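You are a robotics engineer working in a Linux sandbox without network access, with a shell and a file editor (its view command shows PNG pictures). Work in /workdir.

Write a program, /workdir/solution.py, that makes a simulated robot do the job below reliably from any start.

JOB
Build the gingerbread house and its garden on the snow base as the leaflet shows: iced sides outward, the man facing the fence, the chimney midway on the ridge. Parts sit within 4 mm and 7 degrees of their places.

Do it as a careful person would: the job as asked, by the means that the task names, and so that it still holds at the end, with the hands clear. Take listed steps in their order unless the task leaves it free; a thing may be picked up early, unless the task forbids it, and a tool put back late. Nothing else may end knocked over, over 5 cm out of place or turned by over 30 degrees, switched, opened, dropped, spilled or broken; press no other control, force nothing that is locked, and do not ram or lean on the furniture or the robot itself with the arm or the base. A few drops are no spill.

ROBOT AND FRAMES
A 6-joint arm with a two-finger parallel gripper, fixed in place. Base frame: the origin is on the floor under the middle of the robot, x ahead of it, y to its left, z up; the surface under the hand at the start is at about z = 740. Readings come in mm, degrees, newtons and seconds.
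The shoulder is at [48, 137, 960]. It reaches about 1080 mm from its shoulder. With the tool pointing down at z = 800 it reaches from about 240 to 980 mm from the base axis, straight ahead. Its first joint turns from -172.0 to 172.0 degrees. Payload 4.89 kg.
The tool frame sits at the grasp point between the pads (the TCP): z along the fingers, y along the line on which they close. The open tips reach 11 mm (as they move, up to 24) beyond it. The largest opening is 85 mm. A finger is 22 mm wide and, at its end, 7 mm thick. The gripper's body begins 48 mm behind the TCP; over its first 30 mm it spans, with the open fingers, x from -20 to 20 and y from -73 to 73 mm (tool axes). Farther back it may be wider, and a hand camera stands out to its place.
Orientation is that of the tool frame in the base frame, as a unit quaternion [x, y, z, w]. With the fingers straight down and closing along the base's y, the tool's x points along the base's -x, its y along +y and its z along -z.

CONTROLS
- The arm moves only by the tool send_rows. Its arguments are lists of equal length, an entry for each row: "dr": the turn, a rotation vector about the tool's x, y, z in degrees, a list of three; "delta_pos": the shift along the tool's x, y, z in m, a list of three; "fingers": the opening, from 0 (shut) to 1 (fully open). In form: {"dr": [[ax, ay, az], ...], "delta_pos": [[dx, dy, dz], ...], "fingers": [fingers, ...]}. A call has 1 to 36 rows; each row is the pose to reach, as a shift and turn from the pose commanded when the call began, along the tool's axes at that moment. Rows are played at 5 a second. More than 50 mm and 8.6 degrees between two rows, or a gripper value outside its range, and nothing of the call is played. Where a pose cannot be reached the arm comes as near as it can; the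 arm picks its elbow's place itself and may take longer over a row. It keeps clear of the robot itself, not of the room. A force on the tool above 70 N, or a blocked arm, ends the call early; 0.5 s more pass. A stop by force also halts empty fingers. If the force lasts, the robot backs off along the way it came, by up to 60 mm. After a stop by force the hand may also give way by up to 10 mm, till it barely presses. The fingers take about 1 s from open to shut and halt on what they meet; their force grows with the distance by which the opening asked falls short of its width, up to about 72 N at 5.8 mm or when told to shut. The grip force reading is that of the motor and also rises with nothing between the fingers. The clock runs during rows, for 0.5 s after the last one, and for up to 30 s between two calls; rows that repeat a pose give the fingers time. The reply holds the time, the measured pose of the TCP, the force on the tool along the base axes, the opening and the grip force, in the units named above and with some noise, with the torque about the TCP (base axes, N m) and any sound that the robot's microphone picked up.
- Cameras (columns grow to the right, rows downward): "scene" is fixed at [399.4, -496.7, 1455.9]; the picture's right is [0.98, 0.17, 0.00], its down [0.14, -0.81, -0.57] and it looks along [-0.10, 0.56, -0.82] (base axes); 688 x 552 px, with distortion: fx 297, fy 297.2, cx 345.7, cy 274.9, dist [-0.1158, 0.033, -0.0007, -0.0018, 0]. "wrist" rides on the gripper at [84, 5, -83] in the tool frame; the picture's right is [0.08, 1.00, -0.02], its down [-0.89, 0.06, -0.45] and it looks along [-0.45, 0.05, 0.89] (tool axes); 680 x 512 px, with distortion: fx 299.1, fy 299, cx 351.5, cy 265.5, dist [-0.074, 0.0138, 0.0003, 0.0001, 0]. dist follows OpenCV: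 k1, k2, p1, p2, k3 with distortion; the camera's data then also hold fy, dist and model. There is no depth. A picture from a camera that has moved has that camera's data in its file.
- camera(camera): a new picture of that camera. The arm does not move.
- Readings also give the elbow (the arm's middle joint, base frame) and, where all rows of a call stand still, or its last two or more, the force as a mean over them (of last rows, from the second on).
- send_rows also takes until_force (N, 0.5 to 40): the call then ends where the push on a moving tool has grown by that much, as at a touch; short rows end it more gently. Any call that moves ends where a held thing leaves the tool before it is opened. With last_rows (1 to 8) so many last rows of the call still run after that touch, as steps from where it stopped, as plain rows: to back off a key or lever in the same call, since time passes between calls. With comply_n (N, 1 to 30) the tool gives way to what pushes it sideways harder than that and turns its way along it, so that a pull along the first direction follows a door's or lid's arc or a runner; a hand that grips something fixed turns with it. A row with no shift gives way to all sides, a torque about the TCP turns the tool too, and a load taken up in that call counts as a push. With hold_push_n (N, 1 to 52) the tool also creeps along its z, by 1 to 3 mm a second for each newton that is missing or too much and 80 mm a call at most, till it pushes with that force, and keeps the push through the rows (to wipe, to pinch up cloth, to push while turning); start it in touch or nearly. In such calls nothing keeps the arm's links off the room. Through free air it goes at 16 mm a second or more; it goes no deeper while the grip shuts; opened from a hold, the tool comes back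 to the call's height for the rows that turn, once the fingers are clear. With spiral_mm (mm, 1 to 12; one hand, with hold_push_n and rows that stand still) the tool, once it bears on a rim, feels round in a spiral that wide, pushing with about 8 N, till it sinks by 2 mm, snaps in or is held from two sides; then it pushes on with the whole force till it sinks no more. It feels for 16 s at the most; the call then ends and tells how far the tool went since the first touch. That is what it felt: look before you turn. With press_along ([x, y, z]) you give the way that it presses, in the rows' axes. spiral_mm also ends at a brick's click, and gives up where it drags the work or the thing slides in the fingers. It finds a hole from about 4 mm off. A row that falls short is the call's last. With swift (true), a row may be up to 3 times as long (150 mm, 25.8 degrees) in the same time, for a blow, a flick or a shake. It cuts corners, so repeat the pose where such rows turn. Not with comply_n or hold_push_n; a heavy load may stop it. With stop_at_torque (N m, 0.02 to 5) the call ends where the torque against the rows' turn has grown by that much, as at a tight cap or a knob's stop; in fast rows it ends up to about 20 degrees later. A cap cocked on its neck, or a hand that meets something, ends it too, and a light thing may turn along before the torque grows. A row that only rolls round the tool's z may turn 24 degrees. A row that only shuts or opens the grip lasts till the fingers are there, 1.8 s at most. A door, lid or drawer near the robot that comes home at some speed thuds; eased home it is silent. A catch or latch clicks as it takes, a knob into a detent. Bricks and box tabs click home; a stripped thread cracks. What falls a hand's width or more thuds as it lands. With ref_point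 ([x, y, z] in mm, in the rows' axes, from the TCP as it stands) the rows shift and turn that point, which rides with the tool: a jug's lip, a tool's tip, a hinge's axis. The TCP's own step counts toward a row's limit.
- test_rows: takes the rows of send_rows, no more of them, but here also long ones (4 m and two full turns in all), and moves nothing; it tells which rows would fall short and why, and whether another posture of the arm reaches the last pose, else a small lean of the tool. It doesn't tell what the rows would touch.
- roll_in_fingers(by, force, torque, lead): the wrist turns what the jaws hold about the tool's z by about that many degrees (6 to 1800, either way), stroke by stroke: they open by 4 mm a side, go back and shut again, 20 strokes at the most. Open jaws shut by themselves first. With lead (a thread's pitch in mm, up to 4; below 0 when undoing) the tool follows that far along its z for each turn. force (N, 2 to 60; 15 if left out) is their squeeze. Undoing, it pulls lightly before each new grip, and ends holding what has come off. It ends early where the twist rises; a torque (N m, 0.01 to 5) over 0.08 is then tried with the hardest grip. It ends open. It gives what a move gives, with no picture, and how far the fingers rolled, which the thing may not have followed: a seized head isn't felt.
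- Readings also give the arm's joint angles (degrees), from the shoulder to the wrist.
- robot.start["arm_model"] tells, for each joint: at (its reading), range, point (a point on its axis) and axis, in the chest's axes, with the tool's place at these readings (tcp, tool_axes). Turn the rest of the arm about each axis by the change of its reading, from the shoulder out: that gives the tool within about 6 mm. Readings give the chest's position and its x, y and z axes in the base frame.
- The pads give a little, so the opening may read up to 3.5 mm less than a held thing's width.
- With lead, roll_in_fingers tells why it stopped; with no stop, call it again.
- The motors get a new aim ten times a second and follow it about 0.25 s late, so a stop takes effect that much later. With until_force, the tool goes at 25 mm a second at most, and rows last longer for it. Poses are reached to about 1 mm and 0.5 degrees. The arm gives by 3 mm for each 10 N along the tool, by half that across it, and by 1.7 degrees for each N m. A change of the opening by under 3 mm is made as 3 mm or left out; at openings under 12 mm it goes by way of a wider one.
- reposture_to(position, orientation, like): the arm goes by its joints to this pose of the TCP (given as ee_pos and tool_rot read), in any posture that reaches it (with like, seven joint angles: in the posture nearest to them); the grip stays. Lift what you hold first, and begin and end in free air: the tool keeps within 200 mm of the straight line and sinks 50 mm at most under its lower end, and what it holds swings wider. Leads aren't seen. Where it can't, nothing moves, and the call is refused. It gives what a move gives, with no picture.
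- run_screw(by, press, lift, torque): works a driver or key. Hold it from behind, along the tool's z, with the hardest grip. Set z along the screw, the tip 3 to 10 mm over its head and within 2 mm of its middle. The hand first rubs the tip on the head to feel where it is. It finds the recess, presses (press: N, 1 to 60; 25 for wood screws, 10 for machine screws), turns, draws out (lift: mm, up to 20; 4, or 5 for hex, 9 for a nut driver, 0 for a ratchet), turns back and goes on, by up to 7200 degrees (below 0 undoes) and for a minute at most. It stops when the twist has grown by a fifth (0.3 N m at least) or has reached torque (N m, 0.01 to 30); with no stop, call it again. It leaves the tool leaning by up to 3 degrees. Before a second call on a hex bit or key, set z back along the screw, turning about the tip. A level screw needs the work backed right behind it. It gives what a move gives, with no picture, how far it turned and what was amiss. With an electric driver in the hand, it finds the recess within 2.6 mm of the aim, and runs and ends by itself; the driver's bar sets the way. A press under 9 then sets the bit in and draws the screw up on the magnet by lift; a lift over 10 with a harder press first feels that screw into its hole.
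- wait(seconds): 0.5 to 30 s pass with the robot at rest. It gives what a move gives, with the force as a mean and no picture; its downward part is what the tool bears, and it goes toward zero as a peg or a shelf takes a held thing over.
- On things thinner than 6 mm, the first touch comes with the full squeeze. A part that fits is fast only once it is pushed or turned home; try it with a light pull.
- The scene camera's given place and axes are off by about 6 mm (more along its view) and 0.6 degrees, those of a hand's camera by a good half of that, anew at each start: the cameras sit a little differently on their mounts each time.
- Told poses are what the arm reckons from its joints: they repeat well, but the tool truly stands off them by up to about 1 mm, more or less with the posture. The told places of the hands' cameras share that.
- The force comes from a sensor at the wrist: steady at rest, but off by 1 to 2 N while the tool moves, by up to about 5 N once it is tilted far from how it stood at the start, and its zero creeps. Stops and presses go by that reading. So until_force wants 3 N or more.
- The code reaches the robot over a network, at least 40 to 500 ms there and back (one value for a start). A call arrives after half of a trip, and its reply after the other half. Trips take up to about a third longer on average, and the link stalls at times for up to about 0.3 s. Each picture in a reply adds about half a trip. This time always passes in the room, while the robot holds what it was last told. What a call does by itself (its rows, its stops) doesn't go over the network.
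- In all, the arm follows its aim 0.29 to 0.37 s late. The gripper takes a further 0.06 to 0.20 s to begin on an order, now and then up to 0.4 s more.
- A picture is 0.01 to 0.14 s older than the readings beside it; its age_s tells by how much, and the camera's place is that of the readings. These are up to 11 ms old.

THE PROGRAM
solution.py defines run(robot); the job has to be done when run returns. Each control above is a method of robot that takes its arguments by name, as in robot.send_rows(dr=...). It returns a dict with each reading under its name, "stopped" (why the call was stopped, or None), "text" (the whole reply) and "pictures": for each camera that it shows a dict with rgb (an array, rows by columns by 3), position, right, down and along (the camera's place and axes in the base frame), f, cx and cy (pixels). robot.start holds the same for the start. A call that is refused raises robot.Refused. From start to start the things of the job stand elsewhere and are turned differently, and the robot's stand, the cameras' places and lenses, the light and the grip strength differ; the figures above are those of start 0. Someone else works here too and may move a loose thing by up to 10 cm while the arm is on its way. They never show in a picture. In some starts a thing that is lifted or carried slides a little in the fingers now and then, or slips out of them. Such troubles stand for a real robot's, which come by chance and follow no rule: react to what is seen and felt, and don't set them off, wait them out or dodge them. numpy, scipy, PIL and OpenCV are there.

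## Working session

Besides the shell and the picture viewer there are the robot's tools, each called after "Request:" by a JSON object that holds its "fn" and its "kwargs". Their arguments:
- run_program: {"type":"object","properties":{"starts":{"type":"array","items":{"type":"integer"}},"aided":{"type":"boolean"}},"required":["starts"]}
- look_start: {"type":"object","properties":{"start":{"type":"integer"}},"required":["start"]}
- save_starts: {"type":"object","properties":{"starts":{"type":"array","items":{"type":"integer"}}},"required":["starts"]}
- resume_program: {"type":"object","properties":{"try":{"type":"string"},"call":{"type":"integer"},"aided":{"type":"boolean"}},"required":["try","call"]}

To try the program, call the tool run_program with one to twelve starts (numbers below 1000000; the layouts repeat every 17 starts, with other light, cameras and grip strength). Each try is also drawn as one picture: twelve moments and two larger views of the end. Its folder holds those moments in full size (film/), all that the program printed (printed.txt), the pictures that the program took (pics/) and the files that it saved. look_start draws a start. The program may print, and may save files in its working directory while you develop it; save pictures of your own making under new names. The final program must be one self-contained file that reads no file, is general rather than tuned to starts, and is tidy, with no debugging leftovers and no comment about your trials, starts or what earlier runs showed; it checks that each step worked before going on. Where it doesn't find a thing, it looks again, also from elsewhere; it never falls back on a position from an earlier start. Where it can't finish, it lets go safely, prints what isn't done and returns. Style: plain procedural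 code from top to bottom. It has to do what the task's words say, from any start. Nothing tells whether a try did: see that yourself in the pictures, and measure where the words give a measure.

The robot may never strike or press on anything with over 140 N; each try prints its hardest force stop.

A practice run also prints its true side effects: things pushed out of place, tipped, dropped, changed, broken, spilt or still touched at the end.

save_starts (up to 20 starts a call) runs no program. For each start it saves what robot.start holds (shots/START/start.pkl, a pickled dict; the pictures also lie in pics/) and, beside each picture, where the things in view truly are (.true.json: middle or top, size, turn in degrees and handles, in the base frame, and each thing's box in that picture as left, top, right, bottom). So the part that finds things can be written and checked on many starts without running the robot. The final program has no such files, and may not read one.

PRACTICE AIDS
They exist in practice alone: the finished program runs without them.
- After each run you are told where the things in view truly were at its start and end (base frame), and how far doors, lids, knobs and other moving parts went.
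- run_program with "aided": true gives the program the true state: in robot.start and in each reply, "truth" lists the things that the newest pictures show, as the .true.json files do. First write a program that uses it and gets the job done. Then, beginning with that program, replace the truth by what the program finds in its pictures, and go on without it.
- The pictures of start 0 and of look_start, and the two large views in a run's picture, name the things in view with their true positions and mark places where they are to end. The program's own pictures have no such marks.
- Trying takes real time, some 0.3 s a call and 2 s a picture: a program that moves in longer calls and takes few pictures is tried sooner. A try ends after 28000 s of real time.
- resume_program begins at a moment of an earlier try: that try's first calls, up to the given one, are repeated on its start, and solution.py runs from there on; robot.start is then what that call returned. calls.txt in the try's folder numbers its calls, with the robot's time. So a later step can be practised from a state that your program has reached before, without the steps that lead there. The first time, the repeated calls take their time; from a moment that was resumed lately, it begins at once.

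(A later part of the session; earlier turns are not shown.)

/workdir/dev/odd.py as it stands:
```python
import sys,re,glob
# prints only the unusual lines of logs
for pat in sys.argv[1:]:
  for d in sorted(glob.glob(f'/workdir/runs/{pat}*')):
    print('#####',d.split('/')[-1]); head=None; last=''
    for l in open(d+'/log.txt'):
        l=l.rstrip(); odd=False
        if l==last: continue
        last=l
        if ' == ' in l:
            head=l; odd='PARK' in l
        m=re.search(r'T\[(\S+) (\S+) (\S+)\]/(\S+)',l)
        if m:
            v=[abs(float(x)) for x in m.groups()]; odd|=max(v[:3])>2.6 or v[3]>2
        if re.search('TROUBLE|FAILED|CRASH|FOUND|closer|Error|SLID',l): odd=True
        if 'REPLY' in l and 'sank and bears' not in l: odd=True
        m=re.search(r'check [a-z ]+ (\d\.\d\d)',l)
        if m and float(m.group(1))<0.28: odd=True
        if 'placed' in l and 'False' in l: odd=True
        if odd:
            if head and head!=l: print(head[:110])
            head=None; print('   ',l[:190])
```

Request:
{"fn": "resume_program", "kwargs": {"try": "018_start221", "call": 75, "aided": true}}

```text
start 221: the program ran to its end; ended at 814 s after 399 calls; force stops 0; side effects: none; picture: runs/026_start221/film.png
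truly, at the start (base frame, mm): snow base middle [649.0, 362.0, 749.0], turned -162.0 degrees; window gable middle [747.0, 691.0, 799.0], turned 96.0 degrees; door gable middle [782.0, 694.0, 799.0], turned 96.0 degrees; side wall middle [712.0, 687.0, 776.0], turned 96.0 degrees; roof panel middle [487.0, 642.0, 751.0], turned -72.0 degrees; lower tree half middle [826.0, 166.0, 777.0], turned 93.0 degrees; upper tree half middle [831.0, 83.0, 776.0], turned -87.0 degrees; biscuit fence middle [756.0, 162.0, 764.0], turned 93.0 degrees; cake pop middle [760.0, -21.0, 748.0], turned -115.0 degrees; side wall middle [677.0, 684.0, 776.0], turned 96.0 degrees; roof panel middle [609.0, 110.0, 751.0], turned -73.0 degrees; lower tree half middle [791.0, 164.0, 777.0], turned 93.0 degrees; upper tree half middle [796.0, 81.0, 776.0], turned -87.0 degrees; biscuit fence middle [720.0, 160.0, 764.0], turned 93.0 degrees; cake pop middle [559.0, -102.0, 748.0], turned -122.0 degrees; gingerbread man middle [760.0, 79.0, 778.0], turned 93.0 degrees
truly, at the end (base frame, mm): snow base middle [649.0, 362.0, 749.0], turned -162.0 degrees; window gable middle [747.0, 692.0, 799.0], turned 96.0 degrees; door gable middle [781.0, 696.0, 799.0], turned 96.0 degrees; side wall middle [712.0, 688.0, 776.0], turned 96.0 degrees; roof panel middle [487.0, 642.0, 751.0], turned -72.0 degrees; side wall middle [676.0, 685.0, 776.0], turned 96.0 degrees; roof panel middle [609.0, 110.0, 751.0], turned -73.0 degrees; cake pop middle [560.0, -102.0, 748.0], turned -122.0 degrees; gingerbread man middle [760.0, 79.0, 778.0], turned 93.0 degrees; biscuit chimney middle [580.0, 739.0, 760.0], turned 144.0 degrees; yellow gumdrop middle [460.0, 44.0, 752.0], turned 165.0 degrees; purple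 gumdrop middle [494.0, 290.0, 752.0], turned -164.0 degrees; figure rack middle [775.0, 121.0, 747.0], turned -87.0 degrees
real 657 cpu 17 troubles 0
```

```bash
cd /workdir && cat $(ls -d runs/0* | tail -1)/log.txt | cut -d' ' -f4- | cut -c1-200
```

```text
side wall 6.48  6.3/3 6.3/4 6.3/4 6.3/4 6.3/1 6.3/3 6.3/4 6.3/4
side wall 6.48  6.3/1 6.3/2 6.3/4 6.3/4 6.3/4 6.3/4 6.3/4 6.3/5
window gable 6.48  6.3/1 6.3/3 6.3/4 6.3/4 6.3/4 6.3/4 6.3/4 6.3/4
door gable 6.48  6.3/4 6.3/4 6.3/4 6.3/3 6.3/4 6.3/4 6.3/4 6.3/4
fence 6.48  6.3/4 6.3/4 6.3/4 6.3/4 6.3/4 6.3/3 6.3/4 6.3/4
fence 6.48  6.3/4 6.3/3 6.3/4 6.3/4 6.3/4 6.3/3 6.3/4 6.3/4
man 6.48  6.3/4 6.3/4 6.3/4 6.3/5 6.3/4 6.3/4 6.3/4 6.3/4
lower tree 5.56  5.1/3 6.0/0 6.0/0 6.0/0 5.1/3 5.7/0 6.0/0 5.1/3 6.0/0 6.0/0 5.1/3 6.0/0 5.1/3 6.0/0 5.7/2 6.0/0
lower tree 5.56  6.0/0 5.7/3 5.7/0 5.7/2 6.0/0 5.1/3 6.0/0 6.0/0 5.7/3 6.0/0 6.0/0 5.1/3 6.0/0 6.0/0 5.1/3 6.0/0
upper tree 5.56  5.7/2 6.0/0 6.0/0 5.7/4 6.0/0 5.7/3 6.0/0 6.0/0 5.7/3 6.0/0 6.0/0 5.7/3 5.7/1 6.0/0 5.7/0 5.7/0
upper tree 5.56  6.0/0 6.0/0 5.7/0 6.0/0 6.0/0 5.1/3 6.0/0 5.7/0 5.7/1 6.0/0 6.0/0 5.1/4 5.7/1 5.7/2 6.0/0 6.0/0
pop 20.26  0.6>20.4/0.3 1.0>19.5/0.8 1.0>20.1/0.7 1.4>20.4/0.4 1.4>20.4/0.7 1.4>19.5/1.0 1.8>20.1/0.8 1.8>20.4/0.9 1.8>20.1/0.9
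pop 20.26  0.6>20.1/0.1 1.0>20.4/0.1 1.0>19.5/0.7 1.4>20.1/0.7 1.4>20.4/0.5 1.4>19.5/0.9 1.8>20.1/0.4 1.8>20.4/0.5 1.8>20.4/0.1
red gumdrop 14.81  0.6>14.4/0.3 1.0>14.4/0.1 1.0>14.4/0.0 1.4>14.4/0.1 1.4>14.4/0.1 1.4>14.4/0.1 1.8>14.4/0.0 1.8>14.4/0.1 1.8>14.4/0.0
yellow gumdrop 14.81  0.6>14.7/0.2 1.0>14.7/0.0 1.0>14.4/1.5 1.4>14.7/0.3 1.4>14.7/0.5 1.4>14.4/1.5 1.8>14.7/0.5 1.8>14.7/0.0 1.8>14.7/0.1
purple gumdrop 14.81  0.6>14.4/1.5 1.0>14.7/0.6 1.0>14.7/0.1 1.4>14.7/0.1 1.4>14.4/1.6 1.4>14.7/0.2 1.8>14.7/0.6 1.8>14.7/0.0 1.8>14.7/0.0
```

```bash
cd /workdir
python dev/odd.py 018_start215 018_start221 018_start222 018_start225 018_start226 | cut -c1-150
```

```text
##### 018_start215
    c68 p35 t128 closer (0.46 0.22 0.23 0.29)
c158 p63 t314 == roof 2.79 [0.0 -4.7 10.8] [0.0 -0.0 -111.7] [-17.1 -36.7 117.2]
    c177 p68 t347 placed roof True 3.02 T[-0.3 1.0 -2.7]/-0
c216 p78 t414 == lower tree 1.86 [0.0 0.0 36.2] [-0.5 -0.5 77.8] [0.0 0.0 103.7]
    c235 p83 t444 TROUBLE not seen home
c360 p113 t696 == pop 7.31 [-0.1 0.0 48.5] [1.7 -36.5 -92.8] [39.4 -23.7 26.0]
    c378 p116 t730 SLID -1.47
    c383 p117 t737 in hand 0.45 [-2.3 -0.1 3.3 0.1 -1.3 -0.1] 20.10 T[0.5 -0.8 3.8]/3
    c387 p117 t745 SLID -4.30
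    c392 p118 t751 in hand 0.54 [-4.4 -0.1 3.2 0.2 -1.1 -0.2] 20.10 T[0.8 -0.4 5.1]/5
    c396 p118 t759 SLID -5.37
    c399 p118 t764 TROUBLE the pop did not go into its place
    c401 p119 t772 in hand 0.39 [-2.4 -0.1 1.9 0.0 -2.6 -0.0] 20.10 T[2.8 0.3 5.8]/7
c462 p129 t870 == man 1.58 [0.0 0.0 37.2] [-0.1 -0.5 -111.4] [0.0 0.0 85.0]
    c478 p132 t905 SLID 0.19
    c481 p132 t927 REPLY  {'the tool went since the first touch': [0.9, 0.5, 0.0]} [-1.3 -0.9 9.0]
c486 p134 t932 == fence 3.11 [0.0 0.0 17.5] [-0.1 -0.3 76.0] [0.0 0.0 101.6]
    c502 p137 t957 SLID -0.34
    c509 p139 t967 check fence 0.19 [-0.3 -1.2 0.6 -2.2 -0.4 0.0]
    c509 p139 t967 placed fence False 0.00 T[-0.1 1.0 -0.5]/0
    c509 p139 t967 TROUBLE not seen home
c509 p139 t967 == fence 3.06 [0.0 0.0 22.2] [-0.2 -0.3 76.8] [0.0 0.0 88.3]
    c514 p141 t974 check figure rack 0.26 [2.4 -0.5 -0.5 -0.1 0.1 -0.2]
##### 018_start221
c75 p37 t174 == window gable 5.52 [6.8 0.0 80.0] [13.3 27.2 -62.3] [29.8 3.6 -6.2]
    c87 p39 t200 REPLY stopped in row 8: the held thing left the tool; the commanded pose is  {} [0.8 0.9 1.7]
    c87 p39 t200 TROUBLE the arm was stopped on its way
    c96 p43 t214 SEEK window gable [739.3 486.8 801.2 -2.0 3.2 61.6] T[114.2 -10.0 -97.8]/89
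    c102 p46 t234 closer (0.26 0.26)
    c102 p46 t234 TROUBLE the window gable is lost
    c102 p46 t234 FAILED window gable
c159 p61 t336 == roof 3.71 [-0.0 -8.2 14.2] [-13.4 6.4 -154.4] [-25.0 -0.5 -1.0]
    c178 p66 t372 check roof 0.12 [0.6 -2.2 1.3 0.2 0.1 1.3]
    c178 p66 t372 placed roof False 0.00 T[-6.1 -15.9 -4.4]/-0
    c178 p66 t372 TROUBLE not seen home
c178 p66 t372 == roof 2.83 [0.0 -4.7 10.7] [0.2 0.1 -19.4] [40.0 1.6 -1.9]
    c198 p71 t404 check roof 0.12 [1.6 0.9 -0.5 1.5 1.6 0.8]
    c198 p71 t404 placed roof False 0.00 T[10.2 -68.9 -8.1]/-4
    c198 p71 t404 TROUBLE not seen home
c198 p71 t404 == chimney 2.82 [0.0 0.0 16.0] [0.1 -0.1 -98.0] [0.0 0.0 -1.5]
    c217 p76 t437 check chimney 0.15 [-3.1 -0.7 0.2 0.2 2.0 -0.4]
    c217 p76 t437 placed chimney False 0.00 T?
    c217 p76 t437 TROUBLE not seen home
c236 p81 t471 == lower tree 1.58 [0.0 0.0 30.9] [-0.3 -0.0 -90.9] [0.0 0.0 -1.8]
    c247 p83 t491 TROUBLE the arm was stopped on its way
    c248 p83 t495 TROUBLE the arm was stopped on its way
    c250 p84 t498 in hand 0.24 [0.0 0.1 -0.9 0.0 -0.3 0.0] 3.60 T[0.1 0.3 -11.6]/-0
c253 p84 t504 == lower tree 1.58 [0.0 0.0 30.9] [-0.0 0.0 -14.6] [0.0 0.0 -1.8]
    c258 p86 t509 check lower tree 0.22 [-0.3 0.6 -0.1 0.0 -0.0 -2.6]
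    c258 p86 t509 TROUBLE the lower tree is not where it was
    c273 p93 t538 closer (0.02 0.02)
    c273 p93 t538 TROUBLE the lower tree is lost
    c273 p93 t538 FAILED lower tree
c292 p98 t579 == upper tree 1.78 [0.0 0.0 24.8] [-0.1 -0.2 82.9] [0.0 0.0 88.2]
    c311 p103 t611 check upper tree 0.02 [-2.0 -2.0 0.1 -2.1 1.0 -0.1]
    c311 p103 t611 placed upper tree False 0.00 T[-12.2 -32.9 -37.7]/62
    c311 p103 t611 TROUBLE not seen home
c358 p113 t707 == red gumdrop 5.87 [3.5 0.0 12.1] [-11.0 10.3 -137.5] [-2.8 -14.7 101.0]
    c367 p115 t743 REPLY stopped in row 3: the held thing left the tool; the commanded pose is  {} [0.1 0.7 1.5]
c386 p118 t775 == pop 9.43 [0.0 0.0 48.0] [20.9 -5.2 -166.7] [-33.2 -53.3 129.3]
    c403 p120 t812 in hand 0.68 [-0.8 0.5 1.6 -0.3 -2.7 0.3] 18.90 T[-0.1 0.9 -0.1]/10
    c407 p120 t820 SLID -1.55
    c412 p121 t826 in hand 0.76 [-1.5 -0.0 1.3 0.0 -4.3 -0.0] 18.90 T[-0.4 -0.2 1.2]/10
    c416 p121 t834 SLID -2.48
    c421 p122 t841 in hand 0.42 [-0.3 -0.8 0.6 0.4 -0.8 -0.4] 18.90 T[-0.6 -0.7 0.9]/11
    c425 p122 t849 SLID -3.36
    c428 p122 t853 TROUBLE the pop did not go into its place
    c430 p123 t861 in hand 0.15 [0.2 -0.6 -1.0 0.2 0.7 -0.1] 18.90 T[-0.1 -1.0 3.5]/-11
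c433 p123 t867 == pop 7.96 [0.0 0.0 48.0] [9.7 35.4 106.5] [-28.5 -36.4 132.5]
    c438 p125 t874 before T[-3.8 0.3 2.5]/-0
    c450 p126 t899 in hand 0.87 [1.8 0.3 -3.3 -0.0 -1.3 -0.1] 18.30 T[-3.7 0.2 1.3]/-0
    c454 p126 t906 SLID -2.83
    c459 p127 t913 in hand 0.47 [-0.5 -0.3 0.6 0.3 -1.2 -0.2] 18.30 T[-4.0 -0.8 2.3]/2
    c463 p127 t921 SLID -3.83
    c466 p127 t926 REPLY stopped in row 2: the held thing left the tool; the commanded pose is  {} [-0.5 -1.5 -1.2]
    c468 p128 t927 TROUBLE the pop slipped out
    c477 p132 t941 SEEK pop [676.5 417.8 788.6 0.2 -0.1 -86.8] T[12.1 23.8 -55.3]/81
    c477 p132 t941 closer ()
    c477 p132 t941 TROUBLE the pop is lost
c477 p132 t941 == pop 11.11 [-0.0 0.0 48.0] [36.3 -3.9 5.3] [-28.5 -36.4 -47.5]
    c486 p134 t959 REPLY stopped in row 3: the held thing left the tool; the commanded pose is  {} [-0.4 -0.1 -0.1]
    c498 p135 t982 SLID -1.82
    c503 p136 t988 in hand 0.69 [-0.2 -0.0 0.1 0.0 0.0 -0.0] 18.30 T[-1.1 2.0 0.7]/6
    c507 p136 t996 SLID -2.42
    c512 p137 t1002 in hand 0.68 [0.1 0.1 -0.1 -0.0 0.1 0.0] 18.30 T[-1.3 2.5 2.1]/7
    c516 p137 t1010 SLID -3.55
    c519 p137 t1014 TROUBLE the pop did not go into its place
    c521 p138 t1023 in hand 0.72 [-0.5 0.1 0.7 -0.0 -0.2 0.0] 18.30 T[-1.1 2.3 3.2]/-5
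c524 p138 t1029 == pop 7.74 [3.5 0.0 48.0] [43.4 -31.0 -151.4] [-16.0 -25.7 123.5]
    c533 p140 t1046 REPLY stopped in row 3: the held thing left the tool; the commanded pose is  {} [0.0 -0.6 -0.3]
    c536 p140 t1051 REPLY stopped in row 3: the held thing left the tool; the commanded pose is  {} [0.1 -0.6 -0.3]
    c545 p141 t1069 in hand 0.61 [-0.8 0.6 1.8 -0.5 -1.5 0.1] 18.30 T[0.2 -0.6 -0.9]/4
    c549 p141 t1077 SLID -0.80
    c554 p142 t1083 in hand 0.67 [-0.5 0.1 -0.2 0.1 1.3 -0.0] 18.30 T[-1.4 0.2 -0.2]/6
    c558 p142 t1091 SLID -1.84
    c563 p143 t1098 in hand 0.52 [-2.0 -0.2 -1.2 0.1 4.3 -0.0] 18.30 T[-1.1 1.1 2.0]/7
    c567 p143 t1105 SLID -2.93
    c570 p143 t1110 TROUBLE the pop did not go into its place
    c570 p143 t1110 FAILED pop
##### 018_start222
    c68 p35 t140 closer (0.24 0.22 0.18 0.18 0.17 0.06 0.03 0.03 0.03 0.03)
    c80 p41 t173 closer (0.50 0.35 0.53 0.37)
c133 p62 t316 == side wall 2.82 [0.0 0.0 35.2] [-0.2 -0.1 146.2] [0.0 0.0 18.1]
    c149 p65 t345 SLID 4.21
c193 p77 t421 == roof 2.84 [0.0 -4.7 10.7] [-0.0 -0.2 -54.7] [-22.6 -33.9 -53.3]
    c203 p79 t436 REPLY stopped in row 1: the held thing left the tool; the commanded pose is  {} [0.1 -0.5 0.3]
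    c203 p79 t436 TROUBLE the roof did not come up
    c212 p83 t449 SEEK roof [454.0 531.7 762.2 -0.0 -0.1 -173.2] T[0.2 1.7 -31.2]/-0
    c212 p83 t449 FOUND roof [453.9 529.5 731.2 0.1 0.1 -172.3] T[-0.2 -0.5 -0.2]/-0
c418 p133 t855 == pop 7.75 [3.4 0.0 48.1] [-34.4 -41.0 -43.7] [22.5 -20.4 40.1]
    c433 p135 t880 REPLY stopped in row 3: the held thing left the tool; the commanded pose is  {} [3.6 -4.5 1.1]
    c448 p138 t905 == PARK pop 8.42 [-0.5 -6.5 -85.8] [3.4 5.5 121.9]
    c460 p140 t929 REPLY stopped in row 3: the held thing left the tool; the commanded pose is  {} [1.0 -1.3 1.2]
c471 p141 t950 == pop 7.95 [-0.0 0.0 48.1] [11.7 34.8 109.9] [-37.6 -26.7 149.7]
    c476 p143 t957 before T[-6.5 0.4 9.1]/-21
    c482 p143 t970 REPLY stopped in row 2: the held thing left the tool; the commanded pose is  {} [0.7 0.5 -0.2]
    c482 p143 t970 TROUBLE the pop did not come up
    c485 p144 t983 TROUBLE the pop slipped out
    c494 p148 t997 SEEK pop [598.6 -162.7 757.9 -38.9 -74.9 -45.3] T[-14.3 25.5 -2.1]/-22
    c512 p157 t1032 closer (0.17 0.17 0.00 0.10 0.11 0.11)
    c512 p157 t1032 TROUBLE the pop is lost
    c512 p157 t1032 FAILED pop
c531 p162 t1068 == fence 2.77 [0.0 0.0 22.2] [0.2 -0.4 84.0] [0.0 0.0 113.2]
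    c547 p165 t1096 SLID -0.30
    c555 p167 t1109 check fence 0.26 [0.5 0.2 -0.4 -1.0 0.2 -0.2]
##### 018_start225
c94 p42 t226 == side wall 3.18 [-5.7 0.0 35.2] [0.2 0.2 129.4] [0.0 0.0 8.4]
    c110 p45 t259 SLID -2.06
c155 p57 t341 == roof 2.80 [0.0 -4.7 10.8] [-0.0 -0.1 48.5] [-16.0 -37.2 115.4]
    c174 p62 t376 placed roof True 4.76 T[0.9 -2.2 5.5]/-0
    c174 p62 t376 TROUBLE not seen home
c193 p67 t411 == chimney 3.31 [3.7 0.0 21.2] [14.5 -4.3 16.1] [-2.5 -14.8 99.6]
    c203 p69 t432 TROUBLE the fingers did not get hold of the chimney
c203 p69 t432 == chimney 3.35 [3.7 0.0 21.2] [14.4 -4.3 16.4] [-2.5 -14.8 99.6]
    c207 p71 t436 check chimney 0.02 [10.7 4.7 -0.0 -0.0 -0.0 0.5]
    c207 p71 t436 TROUBLE the chimney is not where it was
    c216 p75 t451 FOUND chimney [799.7 675.4 736.3 0.0 0.0 22.3] T?
c235 p80 t488 == lower tree 1.95 [0.0 0.0 36.2] [-0.3 -0.4 81.1] [0.0 0.0 102.7]
    c251 p83 t524 SLID -2.03
c338 p105 t719 == yellow gumdrop 5.62 [3.2 0.0 12.1] [6.8 -13.4 62.8] [11.7 -9.4 38.3]
    c347 p107 t752 REPLY stopped in row 3: the held thing left the tool; the commanded pose is  {} [1.5 0.6 -0.1]
c386 p115 t838 == pop 7.45 [3.1 0.0 48.5] [-10.9 -50.7 -76.0] [26.5 -14.6 26.9]
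    c401 p117 t866 REPLY stopped in row 3: the held thing left the tool; the commanded pose is  {} [2.4 1.0 -2.1]
    c416 p120 t893 == PARK pop 7.74 [-17.8 17.1 42.5] [3.4 5.5 122.0]
    c431 p122 t923 REPLY stopped in row 3: the held thing left the tool; the commanded pose is  {} [-0.1 1.1 0.2]
    c434 p122 t928 REPLY stopped in row 3: the held thing left the tool; the commanded pose is  {} [-0.3 0.9 0.1]
    c437 p122 t932 TROUBLE the fingers did not get hold of the pop
    c437 p122 t932 == PARK pop 7.64 [-16.7 16.6 43.6] [3.4 5.5 122.0]
    c441 p124 t938 before T[-1.1 0.4 -0.2]/4
    c457 p124 t964 TROUBLE the fingers did not get hold of the pop
    c457 p124 t964 == PARK pop 6.58 [-15.2 15.3 44.0] [3.4 5.5 122.0]
    c461 p126 t971 before T[-0.9 -0.5 -1.1]/5
    c477 p126 t996 TROUBLE the fingers did not get hold of the pop
    c477 p126 t996 == PARK pop 6.46 [-14.0 14.9 45.8] [3.4 5.5 122.0]
    c481 p128 t1002 before T[-2.5 -0.5 -1.1]/4
    c497 p128 t1028 TROUBLE the fingers did not get hold of the pop
    c497 p128 t1028 == PARK pop 6.32 [-15.0 15.6 45.0] [3.4 5.5 122.0]
    c501 p130 t1034 before T[-2.2 -0.2 -0.6]/3
    c517 p130 t1060 TROUBLE the fingers did not get hold of the pop
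    c517 p130 t1060 FAILED pop
c517 p130 t1060 == man 1.58 [0.0 0.0 37.2] [-0.0 -0.5 -106.4] [0.0 0.0 86.8]
    c536 p135 t1099 check man 0.26 [0.4 1.4 0.4 0.2 -0.5 -3.0]
c536 p135 t1099 == fence 3.07 [0.0 0.0 17.5] [-0.1 -0.2 80.2] [0.0 0.0 101.4]
    c552 p138 t1130 SLID -1.34
##### 018_start226
c68 p35 t153 == window gable 3.93 [-6.5 0.0 85.6] [5.5 14.0 112.8] [-5.2 -14.1 -69.4]
    c73 p37 t164 before T[0.5 0.9 3.3]/-0
c106 p45 t226 == side wall 2.93 [0.0 0.0 35.2] [-0.2 0.2 -63.2] [0.0 0.0 12.7]
    c111 p47 t234 before T[0.7 -0.4 2.7]/-0
    c118 p48 t248 in hand 0.80 [-1.6 -0.5 4.9 -0.0 1.3 -0.1] 6.80 T[0.6 -0.5 3.0]/-0
c125 p50 t260 == door gable 4.67 [-6.5 0.0 79.0] [9.7 28.5 -70.0] [4.3 29.7 -81.4]
    c130 p52 t268 before T[1.2 0.9 3.5]/-0
    c141 p53 t291 SLID -1.83
c149 p55 t303 == roof 2.81 [0.0 -4.7 10.8] [0.1 -0.1 -84.5] [-23.5 -33.3 128.4]
    c161 p58 t327 in hand 0.56 [0.4 0.0 -1.4 0.0 0.5 -0.1] 21.70 T[0.2 0.9 2.7]/-1
    c164 p58 t350 REPLY  {'the tool went since the first touch': [-0.1, -1.4, -1.8]} [-0.2 3.6 4.2]
c207 p70 t423 == lower tree 1.95 [0.0 0.0 36.2] [-0.7 -0.4 91.0] [0.0 0.0 114.8]
    c223 p73 t457 SLID -2.10
    c231 p75 t469 check lower tree 0.25 [0.3 -0.5 -0.8 -1.0 0.7 0.1]
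c288 p90 t584 == purple gumdrop 4.44 [3.2 0.0 12.1] [-0.0 0.0 86.6] [0.0 0.0 -69.1]
    c300 p92 t615 REPLY stopped in row 3: the held thing left the tool; the commanded pose is  {} [0.4 0.1 -0.2]
c315 p95 t641 == yellow gumdrop 5.63 [3.2 0.0 12.1] [-13.4 -6.9 -26.7] [8.7 -12.3 -125.8]
    c324 p97 t672 REPLY stopped in row 3: the held thing left the tool; the commanded pose is  {} [0.4 0.1 0.2]
    c333 p97 t686 REPLY stopped in row 3: the held thing left the tool; the commanded pose is  {} [0.3 -0.1 0.2]
    c338 p98 t697 TROUBLE the yellow gumdrop slipped out
    c340 p98 t702 REPLY  {'heard': 'thud'} [-0.3 -0.6 -0.5]
    c347 p102 t710 closer ()
    c347 p102 t710 TROUBLE the yellow gumdrop is lost
    c347 p102 t710 FAILED yellow gumdrop
c347 p102 t710 == red gumdrop 5.74 [-0.0 0.0 12.1] [12.2 8.7 -35.0] [14.0 -5.4 20.8]
    c359 p104 t748 REPLY stopped in row 3: the held thing left the tool; the commanded pose is  {} [-0.1 0.0 0.1]
    c362 p104 t753 REPLY stopped in row 3: the held thing left the tool; the commanded pose is  {} [0.4 0.1 0.4]
    c368 p104 t762 TROUBLE the fingers did not get hold of the red gumdrop
c368 p104 t762 == red gumdrop 5.74 [-0.0 0.0 12.1] [9.6 -11.5 49.6] [14.0 -5.4 20.8]
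    c379 p106 t795 REPLY stopped in row 3: the held thing left the tool; the commanded pose is  {} [-0.4 -0.5 -0.1]
    c388 p106 t808 TROUBLE the fingers did not get hold of the red gumdrop
c388 p106 t808 == red gumdrop 5.74 [-0.0 0.0 12.1] [9.9 -11.3 48.3] [14.0 -5.4 20.8]
    c408 p108 t852 TROUBLE the fingers did not get hold of the red gumdrop
c408 p108 t852 == red gumdrop 5.74 [-0.0 0.0 12.1] [14.4 -4.1 15.5] [14.0 -5.4 20.8]
    c428 p110 t895 TROUBLE the fingers did not get hold of the red gumdrop
c428 p110 t895 == red gumdrop 5.74 [-0.0 0.0 12.1] [12.6 -8.2 32.4] [14.0 -5.4 20.8]
    c448 p112 t938 TROUBLE the fingers did not get hold of the red gumdrop
    c448 p112 t938 FAILED red gumdrop
    c476 p117 t989 == PARK pop 6.59 [-23.7 6.3 14.1] [3.4 5.5 122.1]
c500 p120 t1035 == pop 7.34 [3.4 0.0 51.7] [9.5 19.4 116.6] [-39.9 -49.3 137.8]
    c520 p123 t1068 in hand 0.67 [-0.8 -0.0 1.4 0.0 -0.9 -0.0] 20.80 T[-3.3 -0.2 0.4]/2
    c524 p123 t1076 SLID -0.78
```

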